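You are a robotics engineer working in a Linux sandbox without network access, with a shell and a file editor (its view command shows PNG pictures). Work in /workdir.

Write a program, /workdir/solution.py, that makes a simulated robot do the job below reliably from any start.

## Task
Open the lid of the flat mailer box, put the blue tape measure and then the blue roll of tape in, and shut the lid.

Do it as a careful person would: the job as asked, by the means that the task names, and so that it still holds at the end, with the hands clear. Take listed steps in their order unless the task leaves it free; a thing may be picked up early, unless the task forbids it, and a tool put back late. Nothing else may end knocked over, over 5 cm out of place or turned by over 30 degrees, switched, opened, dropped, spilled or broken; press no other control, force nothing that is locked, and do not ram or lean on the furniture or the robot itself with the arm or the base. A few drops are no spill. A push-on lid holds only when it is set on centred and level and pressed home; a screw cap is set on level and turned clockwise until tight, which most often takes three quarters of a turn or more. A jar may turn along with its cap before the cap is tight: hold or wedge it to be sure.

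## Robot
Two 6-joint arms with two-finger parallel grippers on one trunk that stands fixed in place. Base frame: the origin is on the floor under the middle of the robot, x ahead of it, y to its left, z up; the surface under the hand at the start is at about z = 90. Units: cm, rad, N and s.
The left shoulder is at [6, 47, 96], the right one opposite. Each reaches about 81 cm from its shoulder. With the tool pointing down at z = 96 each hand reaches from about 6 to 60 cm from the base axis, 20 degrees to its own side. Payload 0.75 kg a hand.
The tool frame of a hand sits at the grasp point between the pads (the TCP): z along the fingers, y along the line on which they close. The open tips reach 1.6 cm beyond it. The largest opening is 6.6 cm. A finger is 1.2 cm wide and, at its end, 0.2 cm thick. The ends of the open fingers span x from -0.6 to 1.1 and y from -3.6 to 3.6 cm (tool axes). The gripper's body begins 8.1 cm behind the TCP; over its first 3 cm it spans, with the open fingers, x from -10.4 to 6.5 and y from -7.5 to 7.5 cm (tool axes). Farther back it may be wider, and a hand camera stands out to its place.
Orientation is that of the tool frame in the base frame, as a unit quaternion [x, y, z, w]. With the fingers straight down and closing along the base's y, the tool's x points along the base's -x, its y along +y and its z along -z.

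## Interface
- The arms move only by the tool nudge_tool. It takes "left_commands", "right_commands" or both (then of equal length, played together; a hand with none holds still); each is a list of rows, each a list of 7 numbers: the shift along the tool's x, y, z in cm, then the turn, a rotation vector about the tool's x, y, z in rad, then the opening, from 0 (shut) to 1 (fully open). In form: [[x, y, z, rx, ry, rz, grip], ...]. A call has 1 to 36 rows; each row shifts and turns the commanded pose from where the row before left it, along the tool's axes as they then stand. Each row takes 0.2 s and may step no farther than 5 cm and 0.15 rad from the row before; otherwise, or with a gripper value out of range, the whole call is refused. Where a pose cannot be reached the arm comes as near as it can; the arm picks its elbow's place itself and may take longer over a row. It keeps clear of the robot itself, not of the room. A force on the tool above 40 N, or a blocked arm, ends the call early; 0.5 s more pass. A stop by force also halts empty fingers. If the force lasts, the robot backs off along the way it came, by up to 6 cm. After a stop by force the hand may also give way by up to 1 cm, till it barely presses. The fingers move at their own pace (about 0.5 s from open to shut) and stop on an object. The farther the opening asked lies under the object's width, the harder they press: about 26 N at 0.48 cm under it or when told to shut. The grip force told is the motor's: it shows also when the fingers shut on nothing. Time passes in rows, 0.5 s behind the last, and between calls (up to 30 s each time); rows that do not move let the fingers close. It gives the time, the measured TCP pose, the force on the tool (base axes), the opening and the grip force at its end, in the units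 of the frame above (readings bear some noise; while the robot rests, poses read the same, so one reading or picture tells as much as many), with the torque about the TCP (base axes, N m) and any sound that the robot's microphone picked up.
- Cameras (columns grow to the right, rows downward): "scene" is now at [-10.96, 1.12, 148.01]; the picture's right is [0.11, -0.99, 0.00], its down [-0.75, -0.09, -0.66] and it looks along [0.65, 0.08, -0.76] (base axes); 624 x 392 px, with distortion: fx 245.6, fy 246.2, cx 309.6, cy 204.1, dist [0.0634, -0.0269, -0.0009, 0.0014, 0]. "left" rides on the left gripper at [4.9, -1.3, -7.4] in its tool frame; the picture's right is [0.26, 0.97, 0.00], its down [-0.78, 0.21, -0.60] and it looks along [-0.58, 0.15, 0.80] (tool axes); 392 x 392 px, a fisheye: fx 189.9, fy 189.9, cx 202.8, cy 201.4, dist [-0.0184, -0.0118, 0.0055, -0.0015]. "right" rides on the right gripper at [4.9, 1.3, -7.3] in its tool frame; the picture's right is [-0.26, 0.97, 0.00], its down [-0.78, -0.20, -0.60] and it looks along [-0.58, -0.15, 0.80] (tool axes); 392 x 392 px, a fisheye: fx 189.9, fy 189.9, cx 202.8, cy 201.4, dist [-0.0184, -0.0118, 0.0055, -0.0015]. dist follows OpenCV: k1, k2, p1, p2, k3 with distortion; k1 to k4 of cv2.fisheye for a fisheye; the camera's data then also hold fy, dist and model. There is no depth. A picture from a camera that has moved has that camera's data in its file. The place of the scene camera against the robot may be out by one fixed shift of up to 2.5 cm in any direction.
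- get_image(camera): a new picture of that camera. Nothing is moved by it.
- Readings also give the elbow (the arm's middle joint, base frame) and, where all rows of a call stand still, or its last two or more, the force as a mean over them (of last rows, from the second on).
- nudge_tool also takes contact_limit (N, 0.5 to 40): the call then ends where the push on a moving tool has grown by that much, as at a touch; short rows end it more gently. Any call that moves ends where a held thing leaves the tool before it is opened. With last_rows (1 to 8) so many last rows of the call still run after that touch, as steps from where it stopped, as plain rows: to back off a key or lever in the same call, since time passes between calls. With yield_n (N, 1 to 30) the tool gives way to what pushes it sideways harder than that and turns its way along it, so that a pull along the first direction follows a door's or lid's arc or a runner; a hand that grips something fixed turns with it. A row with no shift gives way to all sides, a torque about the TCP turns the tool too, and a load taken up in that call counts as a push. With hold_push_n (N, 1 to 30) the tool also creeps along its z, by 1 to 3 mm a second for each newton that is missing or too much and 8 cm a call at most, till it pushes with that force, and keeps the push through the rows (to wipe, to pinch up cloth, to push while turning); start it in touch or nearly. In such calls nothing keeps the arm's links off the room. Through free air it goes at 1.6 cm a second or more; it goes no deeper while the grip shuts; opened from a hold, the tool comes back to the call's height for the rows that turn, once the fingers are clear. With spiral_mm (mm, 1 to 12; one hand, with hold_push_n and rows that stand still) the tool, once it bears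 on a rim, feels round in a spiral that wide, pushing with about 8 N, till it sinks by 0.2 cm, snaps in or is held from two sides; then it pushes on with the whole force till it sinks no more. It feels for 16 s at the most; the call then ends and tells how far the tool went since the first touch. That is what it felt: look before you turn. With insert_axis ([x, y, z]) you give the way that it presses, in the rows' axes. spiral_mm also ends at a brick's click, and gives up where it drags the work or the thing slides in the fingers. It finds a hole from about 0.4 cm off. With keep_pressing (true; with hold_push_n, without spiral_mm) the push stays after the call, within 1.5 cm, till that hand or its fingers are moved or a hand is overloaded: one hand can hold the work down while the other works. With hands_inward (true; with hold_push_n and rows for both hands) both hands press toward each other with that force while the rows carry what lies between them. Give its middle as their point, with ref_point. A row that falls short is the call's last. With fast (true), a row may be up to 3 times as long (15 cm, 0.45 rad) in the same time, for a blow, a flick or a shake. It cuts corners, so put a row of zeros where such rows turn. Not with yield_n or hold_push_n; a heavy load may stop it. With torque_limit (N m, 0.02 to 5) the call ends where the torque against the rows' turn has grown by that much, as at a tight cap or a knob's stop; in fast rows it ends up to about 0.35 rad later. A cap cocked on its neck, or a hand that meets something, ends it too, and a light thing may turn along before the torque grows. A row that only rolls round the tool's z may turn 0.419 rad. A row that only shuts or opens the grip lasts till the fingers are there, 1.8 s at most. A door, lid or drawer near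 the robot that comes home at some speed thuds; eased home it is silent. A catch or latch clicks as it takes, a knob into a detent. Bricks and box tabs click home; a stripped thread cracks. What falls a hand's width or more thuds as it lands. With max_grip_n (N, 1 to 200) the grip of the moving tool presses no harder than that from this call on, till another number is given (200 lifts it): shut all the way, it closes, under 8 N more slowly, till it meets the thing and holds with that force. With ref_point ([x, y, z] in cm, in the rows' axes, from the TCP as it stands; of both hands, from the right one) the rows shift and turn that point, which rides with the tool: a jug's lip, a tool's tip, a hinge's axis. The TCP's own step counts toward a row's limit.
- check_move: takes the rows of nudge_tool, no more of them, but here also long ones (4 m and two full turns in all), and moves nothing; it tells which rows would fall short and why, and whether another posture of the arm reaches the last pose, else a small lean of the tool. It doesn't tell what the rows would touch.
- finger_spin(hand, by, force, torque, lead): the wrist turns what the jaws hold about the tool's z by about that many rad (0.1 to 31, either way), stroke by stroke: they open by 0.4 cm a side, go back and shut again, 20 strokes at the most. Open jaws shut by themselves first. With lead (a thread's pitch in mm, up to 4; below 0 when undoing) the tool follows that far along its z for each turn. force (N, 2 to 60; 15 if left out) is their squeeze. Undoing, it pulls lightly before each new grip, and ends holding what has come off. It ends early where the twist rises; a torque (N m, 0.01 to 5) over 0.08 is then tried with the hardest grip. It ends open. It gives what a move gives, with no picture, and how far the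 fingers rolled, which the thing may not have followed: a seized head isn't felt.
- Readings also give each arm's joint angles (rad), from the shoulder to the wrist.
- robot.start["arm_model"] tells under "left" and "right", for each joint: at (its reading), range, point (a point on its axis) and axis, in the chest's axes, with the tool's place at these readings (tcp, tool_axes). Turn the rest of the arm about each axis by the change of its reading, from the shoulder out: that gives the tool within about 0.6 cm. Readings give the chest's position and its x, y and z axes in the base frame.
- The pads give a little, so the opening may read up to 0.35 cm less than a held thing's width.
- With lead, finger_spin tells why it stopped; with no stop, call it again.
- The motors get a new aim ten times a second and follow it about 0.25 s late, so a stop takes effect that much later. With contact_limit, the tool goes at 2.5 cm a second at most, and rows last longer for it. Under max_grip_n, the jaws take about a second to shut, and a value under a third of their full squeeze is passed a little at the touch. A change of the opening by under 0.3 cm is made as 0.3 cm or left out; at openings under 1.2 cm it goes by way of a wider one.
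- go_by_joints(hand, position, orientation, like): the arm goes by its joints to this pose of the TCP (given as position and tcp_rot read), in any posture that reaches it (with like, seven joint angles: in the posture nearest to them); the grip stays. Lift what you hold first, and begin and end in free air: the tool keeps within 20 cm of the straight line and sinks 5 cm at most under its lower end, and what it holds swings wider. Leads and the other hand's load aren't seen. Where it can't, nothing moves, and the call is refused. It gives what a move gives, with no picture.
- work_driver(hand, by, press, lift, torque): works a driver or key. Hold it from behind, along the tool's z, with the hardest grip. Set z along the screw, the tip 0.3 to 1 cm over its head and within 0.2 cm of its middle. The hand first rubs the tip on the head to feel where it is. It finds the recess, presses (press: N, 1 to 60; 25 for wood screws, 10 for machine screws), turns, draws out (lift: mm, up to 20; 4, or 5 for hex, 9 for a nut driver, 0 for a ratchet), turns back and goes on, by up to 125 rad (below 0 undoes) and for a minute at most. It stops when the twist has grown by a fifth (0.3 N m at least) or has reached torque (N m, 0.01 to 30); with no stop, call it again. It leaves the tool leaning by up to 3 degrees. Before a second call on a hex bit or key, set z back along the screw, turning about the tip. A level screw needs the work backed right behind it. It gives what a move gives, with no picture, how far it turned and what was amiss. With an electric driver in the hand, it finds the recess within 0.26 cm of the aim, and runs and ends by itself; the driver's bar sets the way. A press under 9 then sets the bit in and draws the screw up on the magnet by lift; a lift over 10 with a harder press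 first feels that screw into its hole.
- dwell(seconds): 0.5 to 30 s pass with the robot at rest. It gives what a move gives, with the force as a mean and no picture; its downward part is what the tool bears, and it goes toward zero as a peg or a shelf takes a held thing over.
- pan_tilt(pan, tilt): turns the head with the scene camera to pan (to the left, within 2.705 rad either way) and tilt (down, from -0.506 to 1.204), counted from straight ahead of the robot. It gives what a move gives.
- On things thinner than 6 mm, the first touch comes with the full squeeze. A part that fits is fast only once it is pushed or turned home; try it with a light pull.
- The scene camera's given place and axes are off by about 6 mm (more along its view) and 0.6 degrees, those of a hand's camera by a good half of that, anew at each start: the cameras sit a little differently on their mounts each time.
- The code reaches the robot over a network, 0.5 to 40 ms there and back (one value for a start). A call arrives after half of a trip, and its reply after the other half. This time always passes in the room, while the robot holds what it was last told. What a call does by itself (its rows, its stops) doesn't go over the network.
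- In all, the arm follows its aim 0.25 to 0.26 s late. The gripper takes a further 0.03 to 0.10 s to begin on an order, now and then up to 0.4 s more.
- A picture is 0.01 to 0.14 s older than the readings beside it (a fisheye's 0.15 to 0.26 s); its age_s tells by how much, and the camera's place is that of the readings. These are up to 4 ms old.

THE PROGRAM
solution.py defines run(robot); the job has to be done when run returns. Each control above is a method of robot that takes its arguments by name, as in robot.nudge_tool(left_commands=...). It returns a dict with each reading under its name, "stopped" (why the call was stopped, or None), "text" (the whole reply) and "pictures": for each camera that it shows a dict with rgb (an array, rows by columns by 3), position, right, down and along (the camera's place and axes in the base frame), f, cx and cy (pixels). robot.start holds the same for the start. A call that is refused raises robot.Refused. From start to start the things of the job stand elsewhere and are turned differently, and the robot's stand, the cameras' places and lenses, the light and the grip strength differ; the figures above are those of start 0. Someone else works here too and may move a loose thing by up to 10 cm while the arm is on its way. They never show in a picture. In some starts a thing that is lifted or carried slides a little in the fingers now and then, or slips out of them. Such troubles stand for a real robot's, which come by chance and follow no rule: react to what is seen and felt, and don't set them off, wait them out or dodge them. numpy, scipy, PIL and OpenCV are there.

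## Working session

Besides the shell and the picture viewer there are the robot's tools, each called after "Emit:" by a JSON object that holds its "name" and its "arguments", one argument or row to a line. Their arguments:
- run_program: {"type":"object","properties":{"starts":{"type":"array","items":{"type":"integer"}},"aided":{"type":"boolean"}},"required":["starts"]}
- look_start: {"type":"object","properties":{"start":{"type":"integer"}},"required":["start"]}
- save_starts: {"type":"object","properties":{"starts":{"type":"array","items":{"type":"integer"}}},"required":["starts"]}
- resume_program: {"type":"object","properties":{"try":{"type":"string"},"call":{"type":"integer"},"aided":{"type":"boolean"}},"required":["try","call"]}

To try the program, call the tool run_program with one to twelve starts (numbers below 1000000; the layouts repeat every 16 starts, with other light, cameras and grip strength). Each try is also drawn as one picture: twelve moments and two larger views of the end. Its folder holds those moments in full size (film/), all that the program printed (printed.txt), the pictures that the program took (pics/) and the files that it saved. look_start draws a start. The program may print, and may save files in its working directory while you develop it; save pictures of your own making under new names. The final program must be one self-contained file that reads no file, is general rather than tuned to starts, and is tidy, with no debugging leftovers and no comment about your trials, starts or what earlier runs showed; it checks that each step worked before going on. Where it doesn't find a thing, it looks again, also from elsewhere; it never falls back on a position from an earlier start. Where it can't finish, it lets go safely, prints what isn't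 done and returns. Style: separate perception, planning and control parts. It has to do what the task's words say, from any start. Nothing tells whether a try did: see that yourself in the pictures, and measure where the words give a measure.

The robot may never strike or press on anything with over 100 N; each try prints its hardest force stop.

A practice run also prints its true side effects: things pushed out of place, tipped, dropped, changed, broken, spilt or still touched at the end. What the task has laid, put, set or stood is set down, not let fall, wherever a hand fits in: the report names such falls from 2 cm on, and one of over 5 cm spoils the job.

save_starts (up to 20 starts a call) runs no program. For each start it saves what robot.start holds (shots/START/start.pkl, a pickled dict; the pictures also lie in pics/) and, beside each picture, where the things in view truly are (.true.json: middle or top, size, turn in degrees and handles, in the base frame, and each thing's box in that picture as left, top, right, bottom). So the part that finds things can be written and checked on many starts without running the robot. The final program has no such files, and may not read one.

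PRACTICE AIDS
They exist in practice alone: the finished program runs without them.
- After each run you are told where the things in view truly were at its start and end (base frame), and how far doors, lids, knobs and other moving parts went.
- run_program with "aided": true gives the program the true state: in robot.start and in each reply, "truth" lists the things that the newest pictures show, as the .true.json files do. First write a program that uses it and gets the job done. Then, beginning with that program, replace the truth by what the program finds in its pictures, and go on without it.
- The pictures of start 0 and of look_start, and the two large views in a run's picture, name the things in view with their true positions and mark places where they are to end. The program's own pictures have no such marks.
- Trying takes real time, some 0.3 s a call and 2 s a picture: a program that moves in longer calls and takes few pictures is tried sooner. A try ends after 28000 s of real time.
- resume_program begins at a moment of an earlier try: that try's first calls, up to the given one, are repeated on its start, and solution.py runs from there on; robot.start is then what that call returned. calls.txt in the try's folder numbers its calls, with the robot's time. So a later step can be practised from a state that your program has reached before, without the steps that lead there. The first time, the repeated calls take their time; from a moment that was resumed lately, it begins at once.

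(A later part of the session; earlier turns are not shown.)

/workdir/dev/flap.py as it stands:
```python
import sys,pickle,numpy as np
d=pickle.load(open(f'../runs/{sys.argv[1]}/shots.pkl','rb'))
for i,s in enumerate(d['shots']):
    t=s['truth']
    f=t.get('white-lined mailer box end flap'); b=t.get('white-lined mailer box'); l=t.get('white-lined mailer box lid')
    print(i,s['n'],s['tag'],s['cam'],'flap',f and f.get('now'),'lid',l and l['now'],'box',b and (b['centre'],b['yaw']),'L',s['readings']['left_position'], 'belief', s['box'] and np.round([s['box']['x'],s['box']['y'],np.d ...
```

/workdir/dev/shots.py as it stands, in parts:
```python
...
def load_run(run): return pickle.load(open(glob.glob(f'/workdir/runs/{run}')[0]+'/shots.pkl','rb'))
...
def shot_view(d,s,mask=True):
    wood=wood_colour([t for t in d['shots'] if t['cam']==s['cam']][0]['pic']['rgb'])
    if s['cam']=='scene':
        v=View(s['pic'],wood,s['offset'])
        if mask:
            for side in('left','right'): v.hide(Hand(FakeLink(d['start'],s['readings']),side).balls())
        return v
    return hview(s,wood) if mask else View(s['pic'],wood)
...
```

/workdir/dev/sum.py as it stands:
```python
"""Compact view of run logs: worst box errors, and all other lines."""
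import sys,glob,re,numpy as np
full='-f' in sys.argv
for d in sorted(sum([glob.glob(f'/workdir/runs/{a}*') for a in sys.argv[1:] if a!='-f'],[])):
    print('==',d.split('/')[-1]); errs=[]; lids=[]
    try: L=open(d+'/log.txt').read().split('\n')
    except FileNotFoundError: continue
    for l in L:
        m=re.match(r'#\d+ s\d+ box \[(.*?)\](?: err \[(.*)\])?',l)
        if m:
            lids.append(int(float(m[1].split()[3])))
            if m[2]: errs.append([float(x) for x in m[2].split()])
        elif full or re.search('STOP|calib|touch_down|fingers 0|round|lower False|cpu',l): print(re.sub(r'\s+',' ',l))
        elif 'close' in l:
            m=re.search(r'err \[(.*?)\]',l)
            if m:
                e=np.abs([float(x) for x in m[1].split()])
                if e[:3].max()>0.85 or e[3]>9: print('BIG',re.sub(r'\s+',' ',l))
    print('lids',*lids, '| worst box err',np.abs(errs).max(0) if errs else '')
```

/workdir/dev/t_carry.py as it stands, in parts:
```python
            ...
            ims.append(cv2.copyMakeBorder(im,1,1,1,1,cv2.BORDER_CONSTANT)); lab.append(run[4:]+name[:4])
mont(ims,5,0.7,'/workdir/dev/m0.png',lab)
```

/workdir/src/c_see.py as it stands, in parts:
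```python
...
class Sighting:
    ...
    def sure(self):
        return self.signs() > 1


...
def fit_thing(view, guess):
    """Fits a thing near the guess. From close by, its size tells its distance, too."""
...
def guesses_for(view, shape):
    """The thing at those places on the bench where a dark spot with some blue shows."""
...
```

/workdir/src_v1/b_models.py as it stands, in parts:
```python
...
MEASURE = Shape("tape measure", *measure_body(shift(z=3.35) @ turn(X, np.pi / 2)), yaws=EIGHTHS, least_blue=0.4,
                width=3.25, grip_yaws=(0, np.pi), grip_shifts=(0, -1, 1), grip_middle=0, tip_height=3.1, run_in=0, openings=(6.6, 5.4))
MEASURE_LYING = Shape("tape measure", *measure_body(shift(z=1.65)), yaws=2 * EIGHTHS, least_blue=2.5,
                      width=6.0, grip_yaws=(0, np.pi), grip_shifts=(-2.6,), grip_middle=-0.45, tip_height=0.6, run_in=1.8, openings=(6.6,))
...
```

Emit:
{"name": "run_program", "arguments": {
  "starts": [89,91,92,93,94,95,82,83],
  "aided": true
}}

```text
start 89: the program ran to its end; ended at 289 s after 128 calls; force stops 0; side effects: none; picture: runs/020_start89/film.png
truly, at the start (base frame, cm): white-lined mailer box lid middle [42.3, -16.0, 99.0], turned to -0.0 degrees (shut 0.0, open 150.0); tape measure middle [31.4, 27.3, 93.3], turned 10.0 degrees; white-lined mailer box middle [42.3, -16.0, 94.4], turned 85.0 degrees; insulating tape roll middle [30.2, 19.9, 90.9], turned 92.0 degrees; cable reel fourth socket flap middle [56.8, 59.4, 106.4], turned to 0.0 degrees (shut 0.0, open 95.0); cable reel first socket flap middle [60.4, 55.3, 109.6], turned to 0.0 degrees (shut 0.0, open 95.0); staple gun lever middle [54.8, 30.6, 103.2], turned to -0.0 degrees (shut 0.0, open 22.0); cable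 reel third socket flap middle [58.8, 57.0, 100.9], turned to -0.0 degrees (shut 0.0, open 95.0); cable reel second socket flap middle [62.5, 53.0, 104.1], turned to -0.0 degrees (shut 0.0, open 95.0); staple gun middle [54.5, 28.6, 96.1], turned -99.0 degrees; tape gun middle [42.6, -74.9, 93.3], turned -86.0 degrees; tape gun tape roll middle [49.8, -68.8, 92.8], turned to 0.1 degrees (shut 0.0, open 360.0); order box long front flap middle [60.4, -25.0, 104.6], turned to 108.0 degrees (shut 0.0, open 190.0); cable reel drum middle [65.4, 61.3, 105.2], turned to 0.0 degrees (shut 0.0, open 360.0); tape gun middle [63.8, -53.6, 93.3], turned -112.0 degrees; order box short right flap middle [70.0, -37.7, 104.2], turned to 102.0 degrees (shut 0.0, open 190.0)
truly, at the end (base frame, cm): white-lined mailer box lid middle [41.7, -16.1, 99.0], turned to -0.0 degrees (shut 0.0, open 150.0); tape measure middle [48.6, -6.2, 93.7], turned -49.0 degrees; white-lined mailer box middle [41.7, -16.1, 94.4], turned 86.0 degrees; insulating tape roll middle [39.1, -3.2, 91.3], turned 66.0 degrees; cable reel fourth socket flap middle [56.8, 59.4, 106.4], turned to 0.0 degrees (shut 0.0, open 95.0); marker cap middle [42.8, -91.0, 91.0], turned -84.0 degrees; cable reel first socket flap middle [60.4, 55.3, 109.6], turned to 0.0 degrees (shut 0.0, open 95.0); staple gun lever middle [54.8, 30.6, 103.2], turned to -0.0 degrees (shut 0.0, open 22.0); tape gun middle [42.6, -74.9, 93.3], turned -86.0 degrees; cable reel third socket flap middle [58.8, 57.0, 100.9], turned to -0.0 degrees (shut 0.0, open 95.0); tape gun pressure roller middle [47.0, -80.3, 93.6], turned to -0.0 degrees (shut 0.0, open 360.0); cable reel second socket flap middle [62.5, 53.0, 104.1], turned to -0.0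 degrees (shut 0.0, open 95.0); staple gun middle [54.5, 28.6, 96.1], turned -99.0 degrees; marker pen middle [48.2, -90.4, 90.8], turned -84.0 degrees; cable reel drum middle [65.4, 61.3, 105.2], turned to 0.0 degrees (shut 0.0, open 360.0); sachet middle [36.4, -116.4, 90.8]
truly, parts that move: white-lined mailer box lid turns from 0 (shut) to 150 (open) degrees: -0 at the start, -0 to 150 on the way, -0 at the end; cable reel fourth socket flap turns from 0 (shut) to 95 (open) degrees: 0 at the start, 0 to 0 on the way, 0 at the end; cable reel first socket flap turns from 0 (shut) to 95 (open) degrees: 0 at the start, 0 to 0 on the way, 0 at the end; staple gun lever turns from 0 (shut) to 22 (open) degrees: -0 at the start, -0 to -0 on the way, -0 at the end; cable reel third socket flap turns from 0 (shut) to 95 (open) degrees: -0 at the start, -0 to -0 on the way, -0 at the end; cable reel second socket flap turns from 0 (shut) to 95 (open) degrees: -0 at the start, -0 to -0 on the way, -0 at the end; tape gun tape roll turns from 0 (shut) to 360 (open) degrees: 0.1 at the start, 0.1 to 0.1 on the way, 0.1 at the end; order box long front flap turns from 0 (shut) to 190 (open) degrees: 108 at the start, 108 to 108 on the way, 108 at the end
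Trying the roll of tape again: the left hand was stopped: stopped in row 7 (left hand): the held thing left the tool; the commanded pose is now the measured one.
Done: both things are in the box, and its lid is shut.

start 91: the program ran to its end; ended at 209 s after 95 calls; force stops 0; side effects: none; picture: runs/020_start91/film.png
truly, at the start (base frame, cm): white-lined mailer box lid middle [36.9, -6.3, 99.0], turned to -0.0 degrees (shut 0.0, open 150.0); tape measure middle [42.6, 26.8, 93.3], turned -88.0 degrees; white-lined mailer box middle [36.9, -6.3, 94.4], turned -90.0 degrees; insulating tape roll middle [32.9, 21.4, 90.9], turned -74.0 degrees; staple gun lever middle [54.8, 40.6, 103.2], turned to -0.0 degrees (shut 0.0, open 22.0); tape gun middle [42.6, -64.9, 93.3], turned -86.0 degrees; tape gun tape roll middle [49.8, -58.8, 92.8], turned to 0.1 degrees (shut 0.0, open 360.0); staple gun middle [54.5, 38.6, 96.1], turned -99.0 degrees; white-lined mailer box end flap middle [48.5, -29.6, 94.6], turned to 43.0 degrees (shut 0.0, open 120.0); cable reel first socket flap middle [60.4, 65.3, 109.6], turned to 0.0 degrees (shut 0.0, open 95.0); cable reel fourth socket flap middle [56.8, 69.4, 106.4], turned to 0.0 degrees (shut 0.0, open 95.0); tape gun pressure roller middle [47.0, -70.3, 93.6], turned to -0.0 degrees (shut 0.0, open 360.0); cable reel second socket flap middle [62.5, 63.0, 104.1], turned to -0.0 degrees (shut 0.0, open 95.0); cable reel third socket flap middle [58.8, 67.0, 100.9], turned to -0.0 degrees (shut 0.0, open 95.0); staple gun magazine slider middle [52.9, 28.4, 91.6], slid to 0.0 (shut 0.0, open 9.0); tape gun middle [63.8, -43.6, 93.3], turned -112.0 degrees
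truly, at the end (base frame, cm): white-lined mailer box lid middle [36.9, -6.5, 99.0], turned to -0.0 degrees (shut 0.0, open 150.0); tape measure middle [32.2, 6.3, 93.7], turned -66.0 degrees; white-lined mailer box middle [36.9, -6.5, 94.4], turned -90.0 degrees; insulating tape roll middle [44.6, 2.8, 91.3], turned -48.0 degrees; staple gun lever middle [54.8, 40.6, 103.2], turned to -0.0 degrees (shut 0.0, open 22.0); tape gun middle [42.6, -64.9, 93.3], turned -86.0 degrees; tape gun tape roll middle [49.8, -58.8, 92.8], turned to 0.1 degrees (shut 0.0, open 360.0); staple gun middle [54.5, 38.6, 96.1], turned -99.0 degrees; white-lined mailer box end flap middle [48.6, -29.8, 94.6], turned to 43.0 degrees (shut 0.0, open 120.0); cable reel first socket flap middle [60.4, 65.3, 109.6], turned to 0.0 degrees (shut 0.0, open 95.0); cable reel fourth socket flap middle [56.8, 69.4, 106.4], turned to 0.0 degrees (shut 0.0, open 95.0); tape gun pressure roller middle [47.0, -70.3, 93.6], turned to -0.0 degrees (shut 0.0, open 360.0); cable reel second socket flap middle [62.5, 63.0, 104.1], turned to -0.0 degrees (shut 0.0, open 95.0); cable reel third socket flap middle [58.8, 67.0, 100.9], turned to -0.0 degrees (shut 0.0, open 95.0); staple gun magazine slider middle [52.9, 28.4, 91.6], slid to 0.0 (shut 0.0, open 9.0); tape gun middle [63.8, -43.6, 93.3], turned -112.0 degrees
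truly, parts that move: white-lined mailer box lid turns from 0 (shut) to 150 (open) degrees: -0 at the start, -0 to 103.2 on the way, -0 at the end; staple gun lever turns from 0 (shut) to 22 (open) degrees: -0 at the start, -0 to -0 on the way, -0 at the end; tape gun tape roll turns from 0 (shut) to 360 (open) degrees: 0.1 at the start, 0.1 to 0.1 on the way, 0.1 at the end; white-lined mailer box end flap turns from 0 (shut) to 120 (open) degrees: 43 at the start, 43 to 43 on the way, 43 at the end; cable reel first socket flap turns from 0 (shut) to 95 (open) degrees: 0 at the start, 0 to 0 on the way, 0 at the end; cable reel fourth socket flap turns from 0 (shut) to 95 (open) degrees: 0 at the start, 0 to 0 on the way, 0 at the end; tape gun pressure roller turns from 0 (shut) to 360 (open) degrees: -0 at the start, -0 to -0 on the way, -0 at the end; cable reel second socket flap turns from 0 (shut) to 95 (open) degrees: -0 at the start, -0 to -0 on the way, -0 at the end
Done: both things are in the box, and its lid is shut.

start 92: the program ran to its end; ended at 270 s after 119 calls; force stops 0; side effects: mailer flap was changed; picture: runs/020_start92/film.png
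truly, at the start (base frame, cm): white-lined mailer box lid middle [37.7, -12.8, 99.0], turned to -0.0 degrees (shut 0.0, open 150.0); tape measure middle [27.1, 16.0, 93.3], turned -125.0 degrees; white-lined mailer box middle [37.7, -12.8, 94.4], turned 85.0 degrees; insulating tape roll middle [42.3, 15.4, 90.9], turned 114.0 degrees; cable reel fourth socket flap middle [56.8, 59.4, 106.4], turned to 0.0 degrees (shut 0.0, open 95.0); cable reel first socket flap middle [60.4, 55.3, 109.6], turned to 0.0 degrees (shut 0.0, open 95.0); staple gun lever middle [54.8, 30.6, 103.2], turned to -0.0 degrees (shut 0.0, open 22.0); cable reel third socket flap middle [58.8, 57.0, 100.9], turned to -0.0 degrees (shut 0.0, open 95.0); cable reel second socket flap middle [62.5, 53.0, 104.1], turned to -0.0 degrees (shut 0.0, open 95.0); staple gun middle [54.5, 28.6, 96.1], turned -99.0 degrees; tape gun middle [42.6, -74.9, 93.3], turned -86.0 degrees; tape gun tape roll middle [49.8, -68.8, 92.8], turned to 0.1 degrees (shut 0.0, open 360.0); order box long front flap middle [60.4, -25.0, 104.6], turned to 108.0 degrees (shut 0.0, open 190.0); cable reel drum middle [65.4, 61.3, 105.2], turned to 0.0 degrees (shut 0.0, open 360.0); tape gun middle [63.8, -53.6, 93.3], turned -112.0 degrees; white-lined mailer box end flap middle [28.3, 11.5, 94.6], turned to 43.0 degrees (shut 0.0, open 120.0)
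truly, at the end (base frame, cm): white-lined mailer box lid middle [36.2, -12.3, 99.0], turned to -0.0 degrees (shut 0.0, open 150.0); tape measure middle [30.1, -6.4, 93.7], turned -73.0 degrees; white-lined mailer box middle [36.2, -12.3, 94.4], turned 88.0 degrees; insulating tape roll middle [39.7, -1.5, 91.3], turned 110.0 degrees; cable reel fourth socket flap middle [56.8, 59.4, 106.4], turned to 0.0 degrees (shut 0.0, open 95.0); marker cap middle [42.8, -91.0, 91.0], turned -84.0 degrees; tape gun middle [42.6, -74.9, 93.3], turned -86.0 degrees; cable reel first socket flap middle [60.4, 55.3, 109.6], turned to 0.0 degrees (shut 0.0, open 95.0); staple gun lever middle [54.8, 30.6, 103.2], turned to -0.0 degrees (shut 0.0, open 22.0); tape gun pressure roller middle [47.0, -80.3, 93.6], turned to -0.0 degrees (shut 0.0, open 360.0); cable reel third socket flap middle [58.8, 57.0, 100.9], turned to -0.0 degrees (shut 0.0, open 95.0); cable reel second socket flap middle [62.5, 53.0, 104.1], turned to -0.0 degrees (shut 0.0, open 95.0); marker pen middle [48.2, -90.4, 90.8], turned -84.0 degrees; staple gun middle [54.5, 28.6, 96.1], turned -99.0 degrees; sachet middle [36.4, -116.4, 90.8]; cable reel drum middle [65.4, 61.3, 105.2], turned to 0.0 degrees (shut 0.0, open 360.0)
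truly, parts that move: white-lined mailer box lid turns from 0 (shut) to 150 (open) degrees: -0 at the start, -0 to 150 on the way, -0 at the end; cable reel fourth socket flap turns from 0 (shut) to 95 (open) degrees: 0 at the start, 0 to 0 on the way, 0 at the end; cable reel first socket flap turns from 0 (shut) to 95 (open) degrees: 0 at the start, 0 to 0 on the way, 0 at the end; staple gun lever turns from 0 (shut) to 22 (open) degrees: -0 at the start, -0 to -0 on the way, -0 at the end; cable reel third socket flap turns from 0 (shut) to 95 (open) degrees: -0 at the start, -0 to -0 on the way, -0 at the end; cable reel second socket flap turns from 0 (shut) to 95 (open) degrees: -0 at the start, -0 to -0 on the way, -0 at the end; tape gun tape roll turns from 0 (shut) to 360 (open) degrees: 0.1 at the start, 0.1 to 0.1 on the way, 0.1 at the end; order box long front flap turns from 0 (shut) to 190 (open) degrees: 108 at the start, 108 to 108 on the way, 108 at the end
Done: both things are in the box, and its lid is shut.

start 93: the program ran to its end; ended at 264 s after 115 calls; force stops 0; side effects: none; picture: runs/020_start93/film.png
truly, at the start (base frame, cm): white-lined mailer box lid middle [37.5, -19.1, 99.0], turned to -0.0 degrees (shut 0.0, open 150.0); tape measure middle [34.9, 27.7, 93.3], turned -54.0 degrees; white-lined mailer box middle [37.5, -19.1, 94.4], turned 84.0 degrees; insulating tape roll middle [46.2, 11.1, 90.9], turned 102.0 degrees; cable reel fourth socket flap middle [56.8, 54.4, 106.4], turned to 0.0 degrees (shut 0.0, open 95.0); cable reel first socket flap middle [60.4, 50.3, 109.6], turned to 0.0 degrees (shut 0.0, open 95.0); cable reel third socket flap middle [58.8, 52.0, 100.9], turned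 to -0.0 degrees (shut 0.0, open 95.0); cable reel second socket flap middle [62.5, 48.0, 104.1], turned to -0.0 degrees (shut 0.0, open 95.0); staple gun lever middle [54.8, 25.6, 103.2], turned to -0.0 degrees (shut 0.0, open 22.0); order box long front flap middle [60.4, -30.0, 104.6], turned to 108.0 degrees (shut 0.0, open 190.0); cable reel drum middle [65.4, 56.3, 105.2], turned to 0.0 degrees (shut 0.0, open 360.0); staple gun middle [54.5, 23.6, 96.1], turned -99.0 degrees; tape gun tape roll middle [49.8, -73.8, 92.8], turned to 0.1 degrees (shut 0.0, open 360.0); tape gun middle [42.6, -79.9, 93.3], turned -86.0 degrees; tape gun middle [63.8, -58.6, 93.3], turned -112.0 degrees; order box short right flap middle [70.0, -42.7, 104.2], turned to 102.0 degrees (shut 0.0, open 190.0)
truly, at the end (base frame, cm): white-lined mailer box lid middle [37.3, -19.1, 99.0], turned to -0.0 degrees (shut 0.0, open 150.0); tape measure middle [32.5, -12.8, 93.7], turned -70.0 degrees; white-lined mailer box middle [37.3, -19.1, 94.4], turned 84.0 degrees; insulating tape roll middle [41.5, -7.8, 91.3], turned 52.0 degrees; cable reel fourth socket flap middle [56.8, 54.4, 106.4], turned to 0.0 degrees (shut 0.0, open 95.0); tape gun middle [42.6, -79.9, 93.3], turned -86.0 degrees; cable reel first socket flap middle [60.4, 50.3, 109.6], turned to 0.0 degrees (shut 0.0, open 95.0); cable reel third socket flap middle [58.8, 52.0, 100.9], turned to -0.0 degrees (shut 0.0, open 95.0); tape gun pressure roller middle [47.0, -85.3, 93.6], turned to -0.0 degrees (shut 0.0, open 360.0); cable reel second socket flap middle [62.5, 48.0, 104.1], turned to -0.0 degrees (shut 0.0, open 95.0); staple gun lever middle [54.8, 25.6, 103.2], turned to -0.0 degrees (shut 0.0, open 22.0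); sachet middle [42.8, -104.5, 90.8]; cable reel drum middle [65.4, 56.3, 105.2], turned to 0.0 degrees (shut 0.0, open 360.0); tape gun tape roll middle [49.8, -73.8, 92.8], turned to 0.1 degrees (shut 0.0, open 360.0); staple gun middle [54.5, 23.6, 96.1], turned -99.0 degrees; cable reel middle [65.8, 56.7, 105.8], turned -48.0 degrees
truly, parts that move: white-lined mailer box lid turns from 0 (shut) to 150 (open) degrees: -0 at the start, -0 to 150 on the way, -0 at the end; cable reel fourth socket flap turns from 0 (shut) to 95 (open) degrees: 0 at the start, 0 to 0 on the way, 0 at the end; cable reel first socket flap turns from 0 (shut) to 95 (open) degrees: 0 at the start, 0 to 0 on the way, 0 at the end; cable reel third socket flap turns from 0 (shut) to 95 (open) degrees: -0 at the start, -0 to -0 on the way, -0 at the end; cable reel second socket flap turns from 0 (shut) to 95 (open) degrees: -0 at the start, -0 to -0 on the way, -0 at the end; staple gun lever turns from 0 (shut) to 22 (open) degrees: -0 at the start, -0 to -0 on the way, -0 at the end; order box long front flap turns from 0 (shut) to 190 (open) degrees: 108 at the start, 108 to 108 on the way, 108 at the end; cable reel drum turns from 0 (shut) to 360 (open) degrees: 0 at the start, 0 to 0 on the way, 0 at the end
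Done: both things are in the box, and its lid is shut.

start 94: the program ran to its end; ended at 263 s after 112 calls; force stops 0; side effects: none; picture: runs/020_start94/film.png
truly, at the start (base frame, cm): white-lined mailer box lid middle [40.4, -26.0, 99.0], turned to -0.0 degrees (shut 0.0, open 150.0); tape measure middle [28.7, 27.4, 93.3], turned 39.0 degrees; white-lined mailer box middle [40.4, -26.0, 94.4], turned 87.0 degrees; insulating tape roll middle [38.9, 6.2, 90.9], turned -142.0 degrees; cable reel fourth socket flap middle [56.8, 49.4, 106.4], turned to 0.0 degrees (shut 0.0, open 95.0); cable reel first socket flap middle [60.4, 45.3, 109.6], turned to 0.0 degrees (shut 0.0, open 95.0); cable reel third socket flap middle [58.8, 47.0, 100.9], turned to -0.0 degrees (shut 0.0, open 95.0); order box long front flap middle [60.4, -35.0, 104.6], turned to 108.0 degrees (shut 0.0, open 190.0); cable reel second socket flap middle [62.5, 43.0, 104.1], turned to -0.0 degrees (shut 0.0, open 95.0); cable reel drum middle [65.4, 51.3, 105.2], turned to 0.0 degrees (shut 0.0, open 360.0); staple gun lever middle [54.8, 20.6, 103.2], turned to -0.0 degrees (shut 0.0, open 22.0); cable reel middle [65.8, 51.7, 105.8], turned -48.0 degrees; order box short right flap middle [70.0, -47.7, 104.2], turned to 102.0 degrees (shut 0.0, open 190.0); staple gun middle [54.5, 18.6, 96.1], turned -99.0 degrees; tape gun middle [63.8, -63.6, 93.3], turned -112.0 degrees; tape gun tape roll middle [49.8, -78.8, 92.8], turned to 0.1 degrees (shut 0.0, open 360.0)
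truly, at the end (base frame, cm): white-lined mailer box lid middle [39.9, -26.0, 99.0], turned to -0.0 degrees (shut 0.0, open 150.0); tape measure middle [33.4, -13.6, 93.7], turned -100.0 degrees; white-lined mailer box middle [39.9, -26.0, 94.4], turned 88.0 degrees; insulating tape roll middle [43.2, -10.5, 91.3], turned -123.0 degrees; cable reel fourth socket flap middle [56.8, 49.4, 106.4], turned to 0.0 degrees (shut 0.0, open 95.0); tape gun middle [42.6, -84.9, 93.3], turned -86.0 degrees; cable reel first socket flap middle [60.4, 45.3, 109.6], turned to 0.0 degrees (shut 0.0, open 95.0); cable reel third socket flap middle [58.8, 47.0, 100.9], turned to -0.0 degrees (shut 0.0, open 95.0); tape gun pressure roller middle [47.0, -90.3, 93.6], turned to -0.0 degrees (shut 0.0, open 360.0); cable reel second socket flap middle [62.5, 43.0, 104.1], turned to -0.0 degrees (shut 0.0, open 95.0); cable reel drum middle [65.4, 51.3, 105.2], turned to 0.0 degrees (shut 0.0, open 360.0); tape gun tape roll middle [49.8, -78.8, 92.8], turned to 0.1 degrees (shut 0.0, open 360.0); sachet middle [42.8, -109.5, 90.8]; staple gun lever middle [54.8, 20.6, 103.2], turned to -0.0 degrees (shut 0.0, open 22.0); cable reel middle [65.8, 51.7, 105.8], turned -48.0 degrees; staple gun middle [54.5, 18.6, 96.1], turned -99.0 degrees
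truly, parts that move: white-lined mailer box lid turns from 0 (shut) to 150 (open) degrees: -0 at the start, -0 to 150 on the way, -0 at the end; cable reel fourth socket flap turns from 0 (shut) to 95 (open) degrees: 0 at the start, 0 to 0 on the way, 0 at the end; cable reel first socket flap turns from 0 (shut) to 95 (open) degrees: 0 at the start, 0 to 0 on the way, 0 at the end; cable reel third socket flap turns from 0 (shut) to 95 (open) degrees: -0 at the start, -0 to -0 on the way, -0 at the end; order box long front flap turns from 0 (shut) to 190 (open) degrees: 108 at the start, 108 to 108 on the way, 108 at the end; cable reel second socket flap turns from 0 (shut) to 95 (open) degrees: -0 at the start, -0 to -0 on the way, -0 at the end; cable reel drum turns from 0 (shut) to 360 (open) degrees: 0 at the start, 0 to 0 on the way, 0 at the end; staple gun lever turns from 0 (shut) to 22 (open) degrees: -0 at the start, -0 to -0 on the way, -0 at the end
Done: both things are in the box, and its lid is shut.

start 95: the program ran to its end; ended at 296 s after 133 calls; force stops 0; side effects: none; picture: runs/020_start95/film.png
truly, at the start (base frame, cm): white-lined mailer box lid middle [47.4, -15.6, 99.0], turned to -0.0 degrees (shut 0.0, open 150.0); tape measure middle [32.2, 25.4, 93.3], turned 56.0 degrees; white-lined mailer box middle [47.4, -15.6, 94.4], turned 84.0 degrees; insulating tape roll middle [50.3, 21.1, 90.9], turned 92.0 degrees; cable reel fourth socket flap middle [61.8, 54.4, 106.4], turned to 0.0 degrees (shut 0.0, open 95.0); cable reel first socket flap middle [65.4, 50.3, 109.6], turned to 0.0 degrees (shut 0.0, open 95.0); cable reel third socket flap middle [63.8, 52.0, 100.9], turned to -0.0 degrees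 (shut 0.0, open 95.0); staple gun lever middle [59.8, 25.6, 103.2], turned to -0.0 degrees (shut 0.0, open 22.0); cable reel second socket flap middle [67.5, 48.0, 104.1], turned to -0.0 degrees (shut 0.0, open 95.0); order box long front flap middle [65.4, -30.0, 104.6], turned to 108.0 degrees (shut 0.0, open 190.0); staple gun middle [59.5, 23.6, 96.1], turned -99.0 degrees; cable reel drum middle [70.4, 56.3, 105.2], turned to 0.0 degrees (shut 0.0, open 360.0); tape gun middle [47.6, -79.9, 93.3], turned -86.0 degrees; tape gun tape roll middle [54.8, -73.8, 92.8], turned to 0.1 degrees (shut 0.0, open 360.0); white-lined mailer box end flap middle [38.2, 8.7, 94.6], turned to 43.0 degrees (shut 0.0, open 120.0)
truly, at the end (base frame, cm): white-lined mailer box lid middle [45.3, -15.7, 99.0], turned to -0.0 degrees (shut 0.0, open 150.0); tape measure middle [43.5, -9.1, 93.7], turned 116.0 degrees; white-lined mailer box middle [45.3, -15.7, 94.4], turned 89.0 degrees; insulating tape roll middle [42.9, -1.6, 91.3], turned 79.0 degrees; cable reel fourth socket flap middle [61.8, 54.4, 106.4], turned to 0.0 degrees (shut 0.0, open 95.0); tape gun middle [47.6, -79.9, 93.3], turned -86.0 degrees; cable reel first socket flap middle [65.4, 50.3, 109.6], turned to 0.0 degrees (shut 0.0, open 95.0); cable reel third socket flap middle [63.8, 52.0, 100.9], turned to -0.0 degrees (shut 0.0, open 95.0); tape gun pressure roller middle [52.0, -85.3, 93.6], turned to -0.0 degrees (shut 0.0, open 360.0); staple gun lever middle [59.8, 25.6, 103.2], turned to -0.0 degrees (shut 0.0, open 22.0); cable reel second socket flap middle [67.5, 48.0, 104.1], turned to -0.0 degrees (shut 0.0, open 95.0); staple gun middle [59.5, 23.6, 96.1], turned -99.0 degrees; tape gun tape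 roll middle [54.8, -73.8, 92.8], turned to 0.1 degrees (shut 0.0, open 360.0); cable reel drum middle [70.4, 56.3, 105.2], turned to 0.0 degrees (shut 0.0, open 360.0); white-lined mailer box end flap middle [34.0, 7.8, 94.6], turned to 43.1 degrees (shut 0.0, open 120.0)
truly, parts that move: white-lined mailer box lid turns from 0 (shut) to 150 (open) degrees: -0 at the start, -0 to 150 on the way, -0 at the end; cable reel fourth socket flap turns from 0 (shut) to 95 (open) degrees: 0 at the start, 0 to 0 on the way, 0 at the end; cable reel first socket flap turns from 0 (shut) to 95 (open) degrees: 0 at the start, 0 to 0 on the way, 0 at the end; cable reel third socket flap turns from 0 (shut) to 95 (open) degrees: -0 at the start, -0 to -0 on the way, -0 at the end; staple gun lever turns from 0 (shut) to 22 (open) degrees: -0 at the start, -0 to -0 on the way, -0 at the end; cable reel second socket flap turns from 0 (shut) to 95 (open) degrees: -0 at the start, -0 to -0 on the way, -0 at the end; order box long front flap turns from 0 (shut) to 190 (open) degrees: 108 at the start, 108 to 108 on the way, 108 at the end; cable reel drum turns from 0 (shut) to 360 (open) degrees: 0 at the start, 0 to 0 on the way, 0 at the end
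Trying the roll of tape again: the left hand was stopped: stopped in row 19 (left hand): the held thing left the tool; the commanded pose is now the measured one.
Done: both things are in the box, and its lid is shut.

start 82: the program ran to its end; ended at 290 s after 125 calls; force stops 0; side effects: none; picture: runs/020_start82/film.png
truly, at the start (base frame, cm): white-lined mailer box lid middle [41.1, -12.3, 99.0], turned to -0.0 degrees (shut 0.0, open 150.0); tape measure middle [45.4, 20.0, 93.3], turned -146.0 degrees; white-lined mailer box middle [41.1, -12.3, 94.4], turned 85.0 degrees; insulating tape roll middle [32.8, 19.5, 90.9], turned -123.0 degrees; cable reel fourth socket flap middle [61.8, 59.4, 106.4], turned to 0.0 degrees (shut 0.0, open 95.0); staple gun lever middle [59.8, 30.6, 103.2], turned to -0.0 degrees (shut 0.0, open 22.0); cable reel first socket flap middle [65.4, 55.3, 109.6], turned to 0.0 degrees (shut 0.0, open 95.0); cable reel third socket flap middle [63.8, 57.0, 100.9], turned to -0.0 degrees (shut 0.0, open 95.0); tape gun middle [47.6, -74.9, 93.3], turned -86.0 degrees; cable reel second socket flap middle [67.5, 53.0, 104.1], turned to -0.0 degrees (shut 0.0, open 95.0); staple gun middle [59.5, 28.6, 96.1], turned -99.0 degrees; tape gun tape roll middle [54.8, -68.8, 92.8], turned to 0.1 degrees (shut 0.0, open 360.0); white-lined mailer box end flap middle [31.5, 11.9, 94.6], turned to 43.0 degrees (shut 0.0, open 120.0); order box long front flap middle [65.4, -25.0, 104.6], turned to 108.0 degrees (shut 0.0, open 190.0); cable reel drum middle [70.4, 61.3, 105.2], turned to 0.0 degrees (shut 0.0, open 360.0); tape gun middle [68.8, -53.6, 93.3], turned -112.0 degrees
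truly, at the end (base frame, cm): white-lined mailer box lid middle [39.1, -12.6, 99.0], turned to -0.0 degrees (shut 0.0, open 150.0); tape measure middle [34.0, -3.7, 93.7], turned 100.0 degrees; white-lined mailer box middle [39.1, -12.6, 94.4], turned 89.0 degrees; insulating tape roll middle [43.8, -0.8, 91.3], turned -137.0 degrees; cable reel fourth socket flap middle [61.8, 59.4, 106.4], turned to 0.0 degrees (shut 0.0, open 95.0); marker cap middle [47.8, -91.0, 91.0], turned -84.0 degrees; tape gun middle [47.6, -74.9, 93.3], turned -86.0 degrees; staple gun lever middle [59.8, 30.6, 103.2], turned to -0.0 degrees (shut 0.0, open 22.0); cable reel first socket flap middle [65.4, 55.3, 109.6], turned to 0.0 degrees (shut 0.0, open 95.0); sachet middle [47.8, -99.5, 90.8]; cable reel third socket flap middle [63.8, 57.0, 100.9], turned to -0.0 degrees (shut 0.0, open 95.0); tape gun pressure roller middle [52.0, -80.3, 93.6], turned to -0.0 degrees (shut 0.0, open 360.0); cable reel second socket flap middle [67.5, 53.0, 104.1], turned to -0.0 degrees (shut 0.0, open 95.0); staple gun middle [59.5, 28.6, 96.1], turned -99.0 degrees; marker pen middle [53.2, -90.4, 90.8], turned -84.0 degrees; sachet middle [41.4, -116.4, 90.8]
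truly, parts that move: white-lined mailer box lid turns from 0 (shut) to 150 (open) degrees: -0 at the start, -0 to 150 on the way, -0 at the end; cable reel fourth socket flap turns from 0 (shut) to 95 (open) degrees: 0 at the start, 0 to 0 on the way, 0 at the end; staple gun lever turns from 0 (shut) to 22 (open) degrees: -0 at the start, -0 to -0 on the way, -0 at the end; cable reel first socket flap turns from 0 (shut) to 95 (open) degrees: 0 at the start, 0 to 0 on the way, 0 at the end; cable reel third socket flap turns from 0 (shut) to 95 (open) degrees: -0 at the start, -0 to -0 on the way, -0 at the end; cable reel second socket flap turns from 0 (shut) to 95 (open) degrees: -0 at the start, -0 to -0 on the way, -0 at the end; tape gun tape roll turns from 0 (shut) to 360 (open) degrees: 0.1 at the start, 0.1 to 0.1 on the way, 0.1 at the end; white-lined mailer box end flap turns from 0 (shut) to 120 (open) degrees: 43 at the start, 43 to 43 on the way, 43 at the end
Trying the tape measure again: the tape measure is not where it was.
Done: both things are in the box, and its lid is shut.

start 83: the program ran to its end; ended at 214 s after 100 calls; force stops 0; side effects: none; picture: runs/020_start83/film.png
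truly, at the start (base frame, cm): white-lined mailer box lid middle [38.9, -14.7, 99.0], turned to -0.0 degrees (shut 0.0, open 150.0); tape measure middle [46.0, 38.2, 93.3], turned -10.0 degrees; white-lined mailer box middle [38.9, -14.7, 94.4], turned -93.0 degrees; insulating tape roll middle [32.0, 34.9, 90.9], turned 153.0 degrees; white-lined mailer box end flap middle [49.1, -38.6, 94.6], turned to 43.0 degrees (shut 0.0, open 120.0); staple gun lever middle [54.8, 35.6, 103.2], turned to -0.0 degrees (shut 0.0, open 22.0); cable reel fourth socket flap middle [56.8, 64.4, 106.4], turned to 0.0 degrees (shut 0.0, open 95.0); tape gun middle [42.6, -69.9, 93.3], turned -86.0 degrees; cable reel first socket flap middle [60.4, 60.3, 109.6], turned to 0.0 degrees (shut 0.0, open 95.0); staple gun middle [54.5, 33.6, 96.1], turned -99.0 degrees; tape gun tape roll middle [49.8, -63.8, 92.8], turned to 0.1 degrees (shut 0.0, open 360.0); cable reel third socket flap middle [58.8, 62.0, 100.9], turned to -0.0 degrees (shut 0.0, open 95.0); cable reel second socket flap middle [62.5, 58.0, 104.1], turned to -0.0 degrees (shut 0.0, open 95.0); tape gun middle [63.8, -48.6, 93.3], turned -112.0 degrees; staple gun magazine slider middle [52.9, 23.4, 91.6], slid to 0.0 (shut 0.0, open 9.0); cable reel drum middle [65.4, 66.3, 105.2], turned to 0.0 degrees (shut 0.0, open 360.0)
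truly, at the end (base frame, cm): white-lined mailer box lid middle [39.0, -14.8, 99.0], turned to -0.0 degrees (shut 0.0, open 150.0); tape measure middle [45.1, -4.2, 93.7], turned -37.0 degrees; white-lined mailer box middle [39.0, -14.8, 94.4], turned -93.0 degrees; insulating tape roll middle [35.8, -3.6, 91.3], turned 132.0 degrees; staple gun lever middle [54.8, 35.6, 103.2], turned to -0.0 degrees (shut 0.0, open 22.0); white-lined mailer box end flap middle [49.4, -38.6, 94.6], turned to 43.0 degrees (shut 0.0, open 120.0); cable reel fourth socket flap middle [56.8, 64.4, 106.4], turned to 0.0 degrees (shut 0.0, open 95.0); cable reel first socket flap middle [60.4, 60.3, 109.6], turned to 0.0 degrees (shut 0.0, open 95.0); staple gun middle [54.5, 33.6, 96.1], turned -99.0 degrees; tape gun middle [42.6, -69.9, 93.3], turned -86.0 degrees; tape gun tape roll middle [49.8, -63.8, 92.8], turned to 0.1 degrees (shut 0.0, open 360.0); cable reel third socket flap middle [58.8, 62.0, 100.9], turned to -0.0 degrees (shut 0.0, open 95.0); cable reel second socket flap middle [62.5, 58.0, 104.1], turned to -0.0 degrees (shut 0.0, open 95.0); tape gun pressure roller middle [47.0, -75.3, 93.6], turned to -0.0 degrees (shut 0.0, open 360.0); tape gun middle [63.8, -48.6, 93.3], turned -112.0 degrees; staple gun magazine slider middle [52.9, 23.4, 91.6], slid to 0.0 (shut 0.0, open 9.0)
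truly, parts that move: white-lined mailer box lid turns from 0 (shut) to 150 (open) degrees: -0 at the start, -0 to 99.7 on the way, -0 at the end; white-lined mailer box end flap turns from 0 (shut) to 120 (open) degrees: 43 at the start, 43 to 43 on the way, 43 at the end; staple gun lever turns from 0 (shut) to 22 (open) degrees: -0 at the start, -0 to -0 on the way, -0 at the end; cable reel fourth socket flap turns from 0 (shut) to 95 (open) degrees: 0 at the start, 0 to 0 on the way, 0 at the end; cable reel first socket flap turns from 0 (shut) to 95 (open) degrees: 0 at the start, 0 to 0 on the way, 0 at the end; tape gun tape roll turns from 0 (shut) to 360 (open) degrees: 0.1 at the start, 0.1 to 0.1 on the way, 0.1 at the end; cable reel third socket flap turns from 0 (shut) to 95 (open) degrees: -0 at the start, -0 to -0 on the way, -0 at the end; cable reel second socket flap turns from 0 (shut) to 95 (open) degrees: -0 at the start, -0 to -0 on the way, -0 at the end
Done: both things are in the box, and its lid is shut.
```

```bash
cd /workdir/dev; python flap.py 020_start92 | cut -c1-150 | head -22; python sum.py -f 020_start92 | head -22;  python sum.py -f 020_start82 | head -22; for r in 020_start95 020_start82; do python flap.py $r | awk '{k=$10$11$13; if(k!=p)print; p=k}' | cut -c1-130; done
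```

```text
0 2 find_box scene flap 43.0 lid -0.0 box ([37.7, -12.8, 94.4], 85.0) L [30.01, 46.97, 115.81] belief None
1 3 survey scene flap 43.0 lid -0.0 box ([37.7, -12.8, 94.4], 85.0) L [30.01, 46.97, 115.81] belief [ 39.3 -14.2  -5.8]
2 6 calibrate scene flap 43.0 lid -0.0 box ([37.7, -12.8, 94.4], 85.0) L [28.02, -1.35, 106.51] belief [ 39.3 -14.2  -5.8]
3 9 follow_box scene flap 43.0 lid -0.0 box ([37.7, -12.8, 94.4], 85.0) L [30.3, 46.77, 115.51] belief [ 38.  -12.4  -5.8]
4 10 survey scene flap 43.0 lid -0.0 box ([37.7, -12.8, 94.4], 85.0) L [30.3, 46.77, 115.51] belief [ 38.  -12.4  -5.8]
5 12 follow_box scene flap 43.0 lid -0.0 box ([37.7, -12.8, 94.4], 85.0) L [30.2, 46.91, 115.54] belief [ 38.  -12.4  -5.8]
6 15 follow_box scene flap 43.0 lid -0.0 box ([37.7, -12.8, 94.4], 85.0) L [45.13, 13.06, 100.48] belief [ 38.  -12.4  -5.8]
7 19 follow_box scene flap 43.0 lid 15.1 box ([37.5, -12.8, 94.4], 85.0) L [43.59, 6.13, 107.56] belief [ 38.  -12.4  -5.8]
8 21 follow_box scene flap 43.0 lid 48.0 box ([36.8, -12.6, 94.4], 87.0) L [35.11, 6.96, 115.9] belief [ 37.8 -12.3  -5.3]
9 23 follow_box scene flap 41.2 lid 82.9 box ([36.2, -12.4, 94.4], 88.0) L [22.75, 7.68, 118.47] belief [ 37.  -12.2  -3.6]
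10 25 follow_box scene flap 41.2 lid 133.8 box ([36.3, -12.4, 94.4], 88.0) L [12.0, 8.0, 115.62] belief [ 36.5 -12.1  -2.3]
11 27 follow_box scene flap 41.2 lid 150.0 box ([36.2, -12.4, 94.4], 88.0) L [4.43, 8.46, 109.58] belief [ 36.1 -12.   -2.1]
12 29 follow_box scene flap 41.2 lid 150.0 box ([36.2, -12.4, 94.4], 88.0) L [7.17, 15.0, 107.68] belief [ 36.1 -12.1  -2.2]
13 32 follow_box scene flap 41.2 lid 150.0 box ([36.2, -12.4, 94.4], 88.0) L [30.53, 46.81, 115.49] belief [ 36.1 -12.   -2.3]
14 33 survey scene flap 41.2 lid 150.0 box ([36.2, -12.4, 94.4], 88.0) L [30.53, 46.81, 115.49] belief [ 36.1 -12.   -2.3]
15 36 look_closely left flap 41.2 lid 150.0 box ([36.2, -12.4, 94.4], 88.0) L [28.34, 18.01, 104.71] belief [ 36.1 -12.   -2.3]
16 40 look_closely left flap 41.2 lid 150.0 box ([36.2, -12.4, 94.4], 88.0) L [26.97, 16.86, 100.32] belief [ 36.1 -12.   -2.3]
17 47 follow_box scene flap 41.2 lid 150.0 box ([36.2, -12.4, 94.4], 88.0) L [27.32, 17.07, 95.53] belief [ 36.1 -12.   -2.3]
18 57 look_closely left flap 16.9 lid 150.0 box ([36.2, -12.4, 94.4], 88.0) L [30.14, -4.9, 104.5] belief [ 36.1 -12.   -2.3]
19 60 follow_box scene flap 16.9 lid 150.0 box ([36.2, -12.4, 94.4], 88.0) L [30.22, 46.79, 115.6] belief [ 36.1 -12.   -2.3]
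20 61 survey scene flap 16.9 lid 150.0 box ([36.2, -12.4, 94.4], 88.0) L [30.22, 46.79, 115.6] belief [ 36.1 -12.   -2.3]
21 64 look_closely left flap 16.9 lid 150.0 box ([36.2, -12.4, 94.4], 88.0) L [40.51, 18.68, 100.33] belief [ 36.1 -12.   -2.3]
== 020_start92
#2 s0 find_box [ 39.3 -14.2 -5.8 0. ] err [ 1.6 -1.4 -0.8 0. ] offset [0. 0. 0.3]
#3 s1 survey roll [44.3 14.3 90. 0. ] err [ 2. -1.1 0. 0. ] tape [ 29. 15.2 90. -126.1] err [ 1.9 -0.8 0. -1.1]
#6 s2 calibrate True [ 38. -12.4 -5.8 0. ] err [ 0.3 0.4 -0.8 0. ] offset [-1.4 1.8 0.3]
#10 s4 survey roll [42.9 16.1 90. 0. ] err [0.6 0.7 0. 0. ] tape [27.7 17. 90. 53.9] err [ 0.6 1. 0. -1.1]
#17 s6 forked left 20.5 [13.2 6. 6. -1.2 -1.2 -1.2 -1.2 -1.2 -1.2 -1.2 -1.2 -1.2 -1.2] [10. 10. 10. 10. 10. 10. 10. 10. 10. 10. 10. 10. 20.]
#33 s14 survey roll [42.9 16.1 90. 0. ] err [0.6 0.7 0. 0. ] tape [27.6 16.9 90. 55.1] err [0.5 0.9 0. 0.1]
#36 s15 close tape [26.9 16.7 90.5 54.1] err [-0.2 0.7 0.5 -0.9] hand [ 28.3 18. 104.7]
#40 s16 close tape [27.2 17. 90.7 54. ] err [ 0.1 1. 0.7 -1. ] hand [ 27. 16.9 100.3]
#43 s16 lower True [ 0.2 -0.3 0.4] [ 1.5 -2.5 7.8]
#46 s16 fingers 0 3.17 at [27.3 17.1 95.5] lean 20
#53 s17 touch_down [ 0.1 -0.1 0.1] aim [ 0. -0. -0.5] [ 7.2 -13.9 15.5]
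#54 s17 fingers 5.25 5.28 at [30.3 -4.9 95. ] lean 20
#57 s18 close tape [ 30. -4.8 90.7 104.8] err [-0.1 1.7 0.3 -1.2] hand [ 30.1 -4.9 104.5]
#61 s20 survey roll [43. 16.1 90. 0. ] err [0.7 0.7 0. 0. ]
#64 s21 close roll [41.8 16.3 89.7 0. ] err [-0.5 0.9 -0.3 0. ] hand [ 40.5 18.7 100.3]
#68 s22 close roll [35.6 20.1 90.2 0. ] err [-0.2 1.1 0.2 0. ] hand [40.1 17.9 94.8]
#71 s23 close roll [35.3 19.7 89.8 0. ] err [-0.5 0.7 -0.2 0. ] hand [34. 23. 99.3]
#75 s24 close roll [35.7 19.7 89.8 0. ] err [-0.1 0.7 -0.2 0. ] hand [34.1 21.5 94.9]
#79 s24 lower True [ 0.4 -0.2 0.5] [ 2.1 -1.8 8.3]
#84 s24 fingers 0 4.97 at [35.7 19.9 92. ] lean 20
#92 s25 touch_down [ 0.2 -0.1 -0.4] aim [-0. -0. -1.2] [ 7.8 -9.9 15. ]
== 020_start82
#2 s0 find_box [ 42.2 -13.2 -4.9 0. ] err [ 1.1 -0.9 0.1 0. ] offset [0. 0. 0.2]
#3 s1 survey roll [34.1 18.8 90. 0. ] err [ 1.3 -0.7 0. 0. ] tape [47.3 19.4 90. 31.2] err [ 1.9 -0.6 0. -2.8]
#6 s2 calibrate True [ 41.5 -11.8 -4.9 0. ] err [0.4 0.5 0.1 0. ] offset [-0.7 1.4 0.2]
#10 s4 survey roll [33.4 20.1 90. 0. ] err [0.6 0.6 0. 0. ] tape [46.7 20.8 90. 30.3] err [ 1.3 0.8 0. -3.7]
#18 s6 forked left 20.5 [ 34.8 27.6 20.4 13.2 6. -1.2 -1.2 -1.2 -1.2 -8.4 -15.6 -22.8 -30. ] [ 10. 10. 0. 0. 0. 0. 0. 0. 0. 0. -10. -10. -10.]
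#34 s14 survey roll [33.4 20.1 90. 0. ] err [0.6 0.6 0. 0. ] tape [22. 71.4 90. 25.2] err [-23.4 51.4 0. -8.8]
#38 s15 fingers 6.6 6.59 at [ 21. 70.8 104.3] lean 20
#42 s17 survey roll [33.4 20.2 90. 0. ] err [0.6 0.7 0. 0. ] tape [46.5 20.8 90. 32.8] err [ 1.1 0.8 0. -1.2]
#45 s18 close tape [45.3 19.9 90.4 39.9] err [-0.1 -0.1 0.4 5.9] hand [ 45.9 20.2 103.7]
#49 s19 close tape [45.3 20. 90.6 38.7] err [-0.1 0. 0.6 4.7] hand [ 45.3 19.8 100.2]
#54 s19 lower True [0. 0. 1.3] [ 1.8 -2.9 6.4]
#58 s19 fingers 0 3.19 at [45.3 20. 95.4] lean 21
#65 s20 touch_down [ 0.1 -0.2 0.9] aim [-0. -0. 0.2] [ 7.6 -10.8 17.5]
#66 s20 fingers 5.25 5.27 at [33.9 -3.1 95.5] lean 20
#69 s21 close tape [ 33.7 -3.8 90.8 -75.5] err [-0.7 -0.3 0.4 4.5] hand [ 33.7 -3.1 105. ]
#73 s23 survey roll [33.4 20.2 90. 0. ] err [0.6 0.7 0. 0. ]
#76 s24 close roll [32.7 18.9 90. 0. ] err [-0.1 -0.6 0. 0. ] hand [31.7 23.9 99.8]
#80 s25 close roll [32.8 19.3 89.8 0. ] err [-0. -0.2 -0.2 0. ] hand [31.5 21. 95.1]
#82 s25 lower True [-0.1 -0.1 -0.1] [ 0. -1. 6.5]
#88 s25 fingers 0 5.0 at [31.8 19.1 92. ] lean 27
#96 s26 touch_down [ 0.3 -0.1 -0.1] aim [ 0. -0. -1.2] [ 7.4 -6.3 17.5]
0 2 find_box scene flap 43.0 lid -0.0 box ([47.4, -15.6, 94.4], 84.0) L [30.02, 47.0, 115.84] belief None
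7 19 follow_box scene flap 43.0 lid 14.7 box ([47.3, -15.6, 94.4], 84.0) L [50.95, 2.45, 105.47] belief [ 47.7 -15.5  -5.6]
8 21 follow_box scene flap 43.0 lid 42.8 box ([46.6, -15.7, 94.4], 86.0) L [44.09, 4.03, 112.55] belief [ 47.5 -15.6  -5.4]
9 23 follow_box scene flap 43.0 lid 73.5 box ([45.3, -15.5, 94.4], 89.0) L [33.14, 4.39, 115.26] belief [ 46.8 -15.8  -4.3]
10 25 follow_box scene flap 43.0 lid 121.9 box ([45.3, -15.6, 94.4], 89.0) L [22.14, 3.26, 112.49] belief [ 45.5 -15.5  -0.9]
11 27 follow_box scene flap 43.1 lid 150.0 box ([45.3, -15.7, 94.4], 89.0) L [15.91, 2.12, 106.96] belief [ 45.6 -15.7  -0.9]
0 2 find_box scene flap 43.0 lid -0.0 box ([41.1, -12.3, 94.4], 85.0) L [30.03, 46.95, 115.78] belief None
7 20 follow_box scene flap 43.0 lid 17.9 box ([41.0, -12.5, 94.4], 85.0) L [46.72, 5.78, 107.79] belief [ 41.5 -11.7  -4.9]
8 22 follow_box scene flap 43.0 lid 46.6 box ([40.4, -12.6, 94.4], 87.0) L [38.91, 7.03, 115.78] belief [ 41.4 -12.   -5. ]
9 24 follow_box scene flap 43.0 lid 79.7 box ([39.5, -12.3, 94.4], 89.0) L [26.58, 7.53, 118.68] belief [ 40.8 -12.   -3.4]
10 26 follow_box scene flap 43.0 lid 132.8 box ([39.6, -12.3, 94.4], 89.0) L [15.23, 6.91, 115.1] belief [ 40.  -11.7  -1.2]
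11 28 follow_box scene flap 43.0 lid 150.0 box ([39.5, -12.3, 94.4], 89.0) L [7.7, 6.02, 109.39] belief [ 39.5 -12.   -1.5]
21 69 look_closely left flap 43.0 lid 150.0 box ([39.5, -12.4, 94.4], 89.0) L [33.69, -3.11, 104.97] belief [ 39.7 -12.   -1.6]
27 100 look_closely left flap 43.0 lid 150.0 box ([39.1, -12.6, 94.4], 89.0) L [44.13, -0.48, 99.64] belief [ 39.7 -12.   -1.6]
```

```bash
cd /workdir/dev; python shots.py 020_start82 14 15; cp m0.png m1.png; sed -i 's/^mont(ims,5,0.7,/mont(ims,5,1.3,/' t_carry.py; python t_carry.py 020_start92; python - <<'E'
import cv2,numpy as np
a=cv2.imread('m1.png'); b=cv2.imread('m0.png'); w=max(a.shape[1],b.shape[1]); b=b[:,:a.shape[1]]
b=cv2.copyMakeBorder(b,0,0,0,a.shape[1]-b.shape[1],cv2.BORDER_CONSTANT); cv2.imwrite('m0.png',np.vstack([a,b]))
E
python - <<'E'
from shots import *
d=load_run('020_start82'); s=d['shots'][14]; v=shot_view(d,s)
for sh in (MEASURE,MEASURE_LYING):
  for g in guesses_for(v,sh):
    f=fit_thing(v,g); print(sh is MEASURE,round(f.thing.x,1),round(f.thing.y,1),f.score,f.agreement,f.in_sight,f.blue_area,f.sure())
E
```

```text
020_start92 tape measure t 1.1 clear [2.97 3.75] z max 15.5 6.2 mean 12.7 5.1
020_start92 roll of tape t 1.2 clear [5.04 5.26] z max 8.3 4.3 mean 8.0 4.2
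True 46.5 20.7 13.044647531250003 0.55190456 0.9994186046511628 3.7085264648437506 True
True 33.2 20.0 7.461016945312502 -0.21506532 0.9995187680461982 7.939361179687502 False
True 60.2 22.4 4.847087460937501 0.03327593 0.9995414947271893 0.5219140869140626 False
False 46.8 22.2 7.1092541953124995 0.038878225 0.9994890137966275 2.8177239023437495 False
False 31.8 19.5 10.584521859374998 -0.04982879 0.9995421245421245 8.884458421875 False
False 61.7 25.3 5.991527601562499 0.18574162 0.9995363931386184 0.0 False
```

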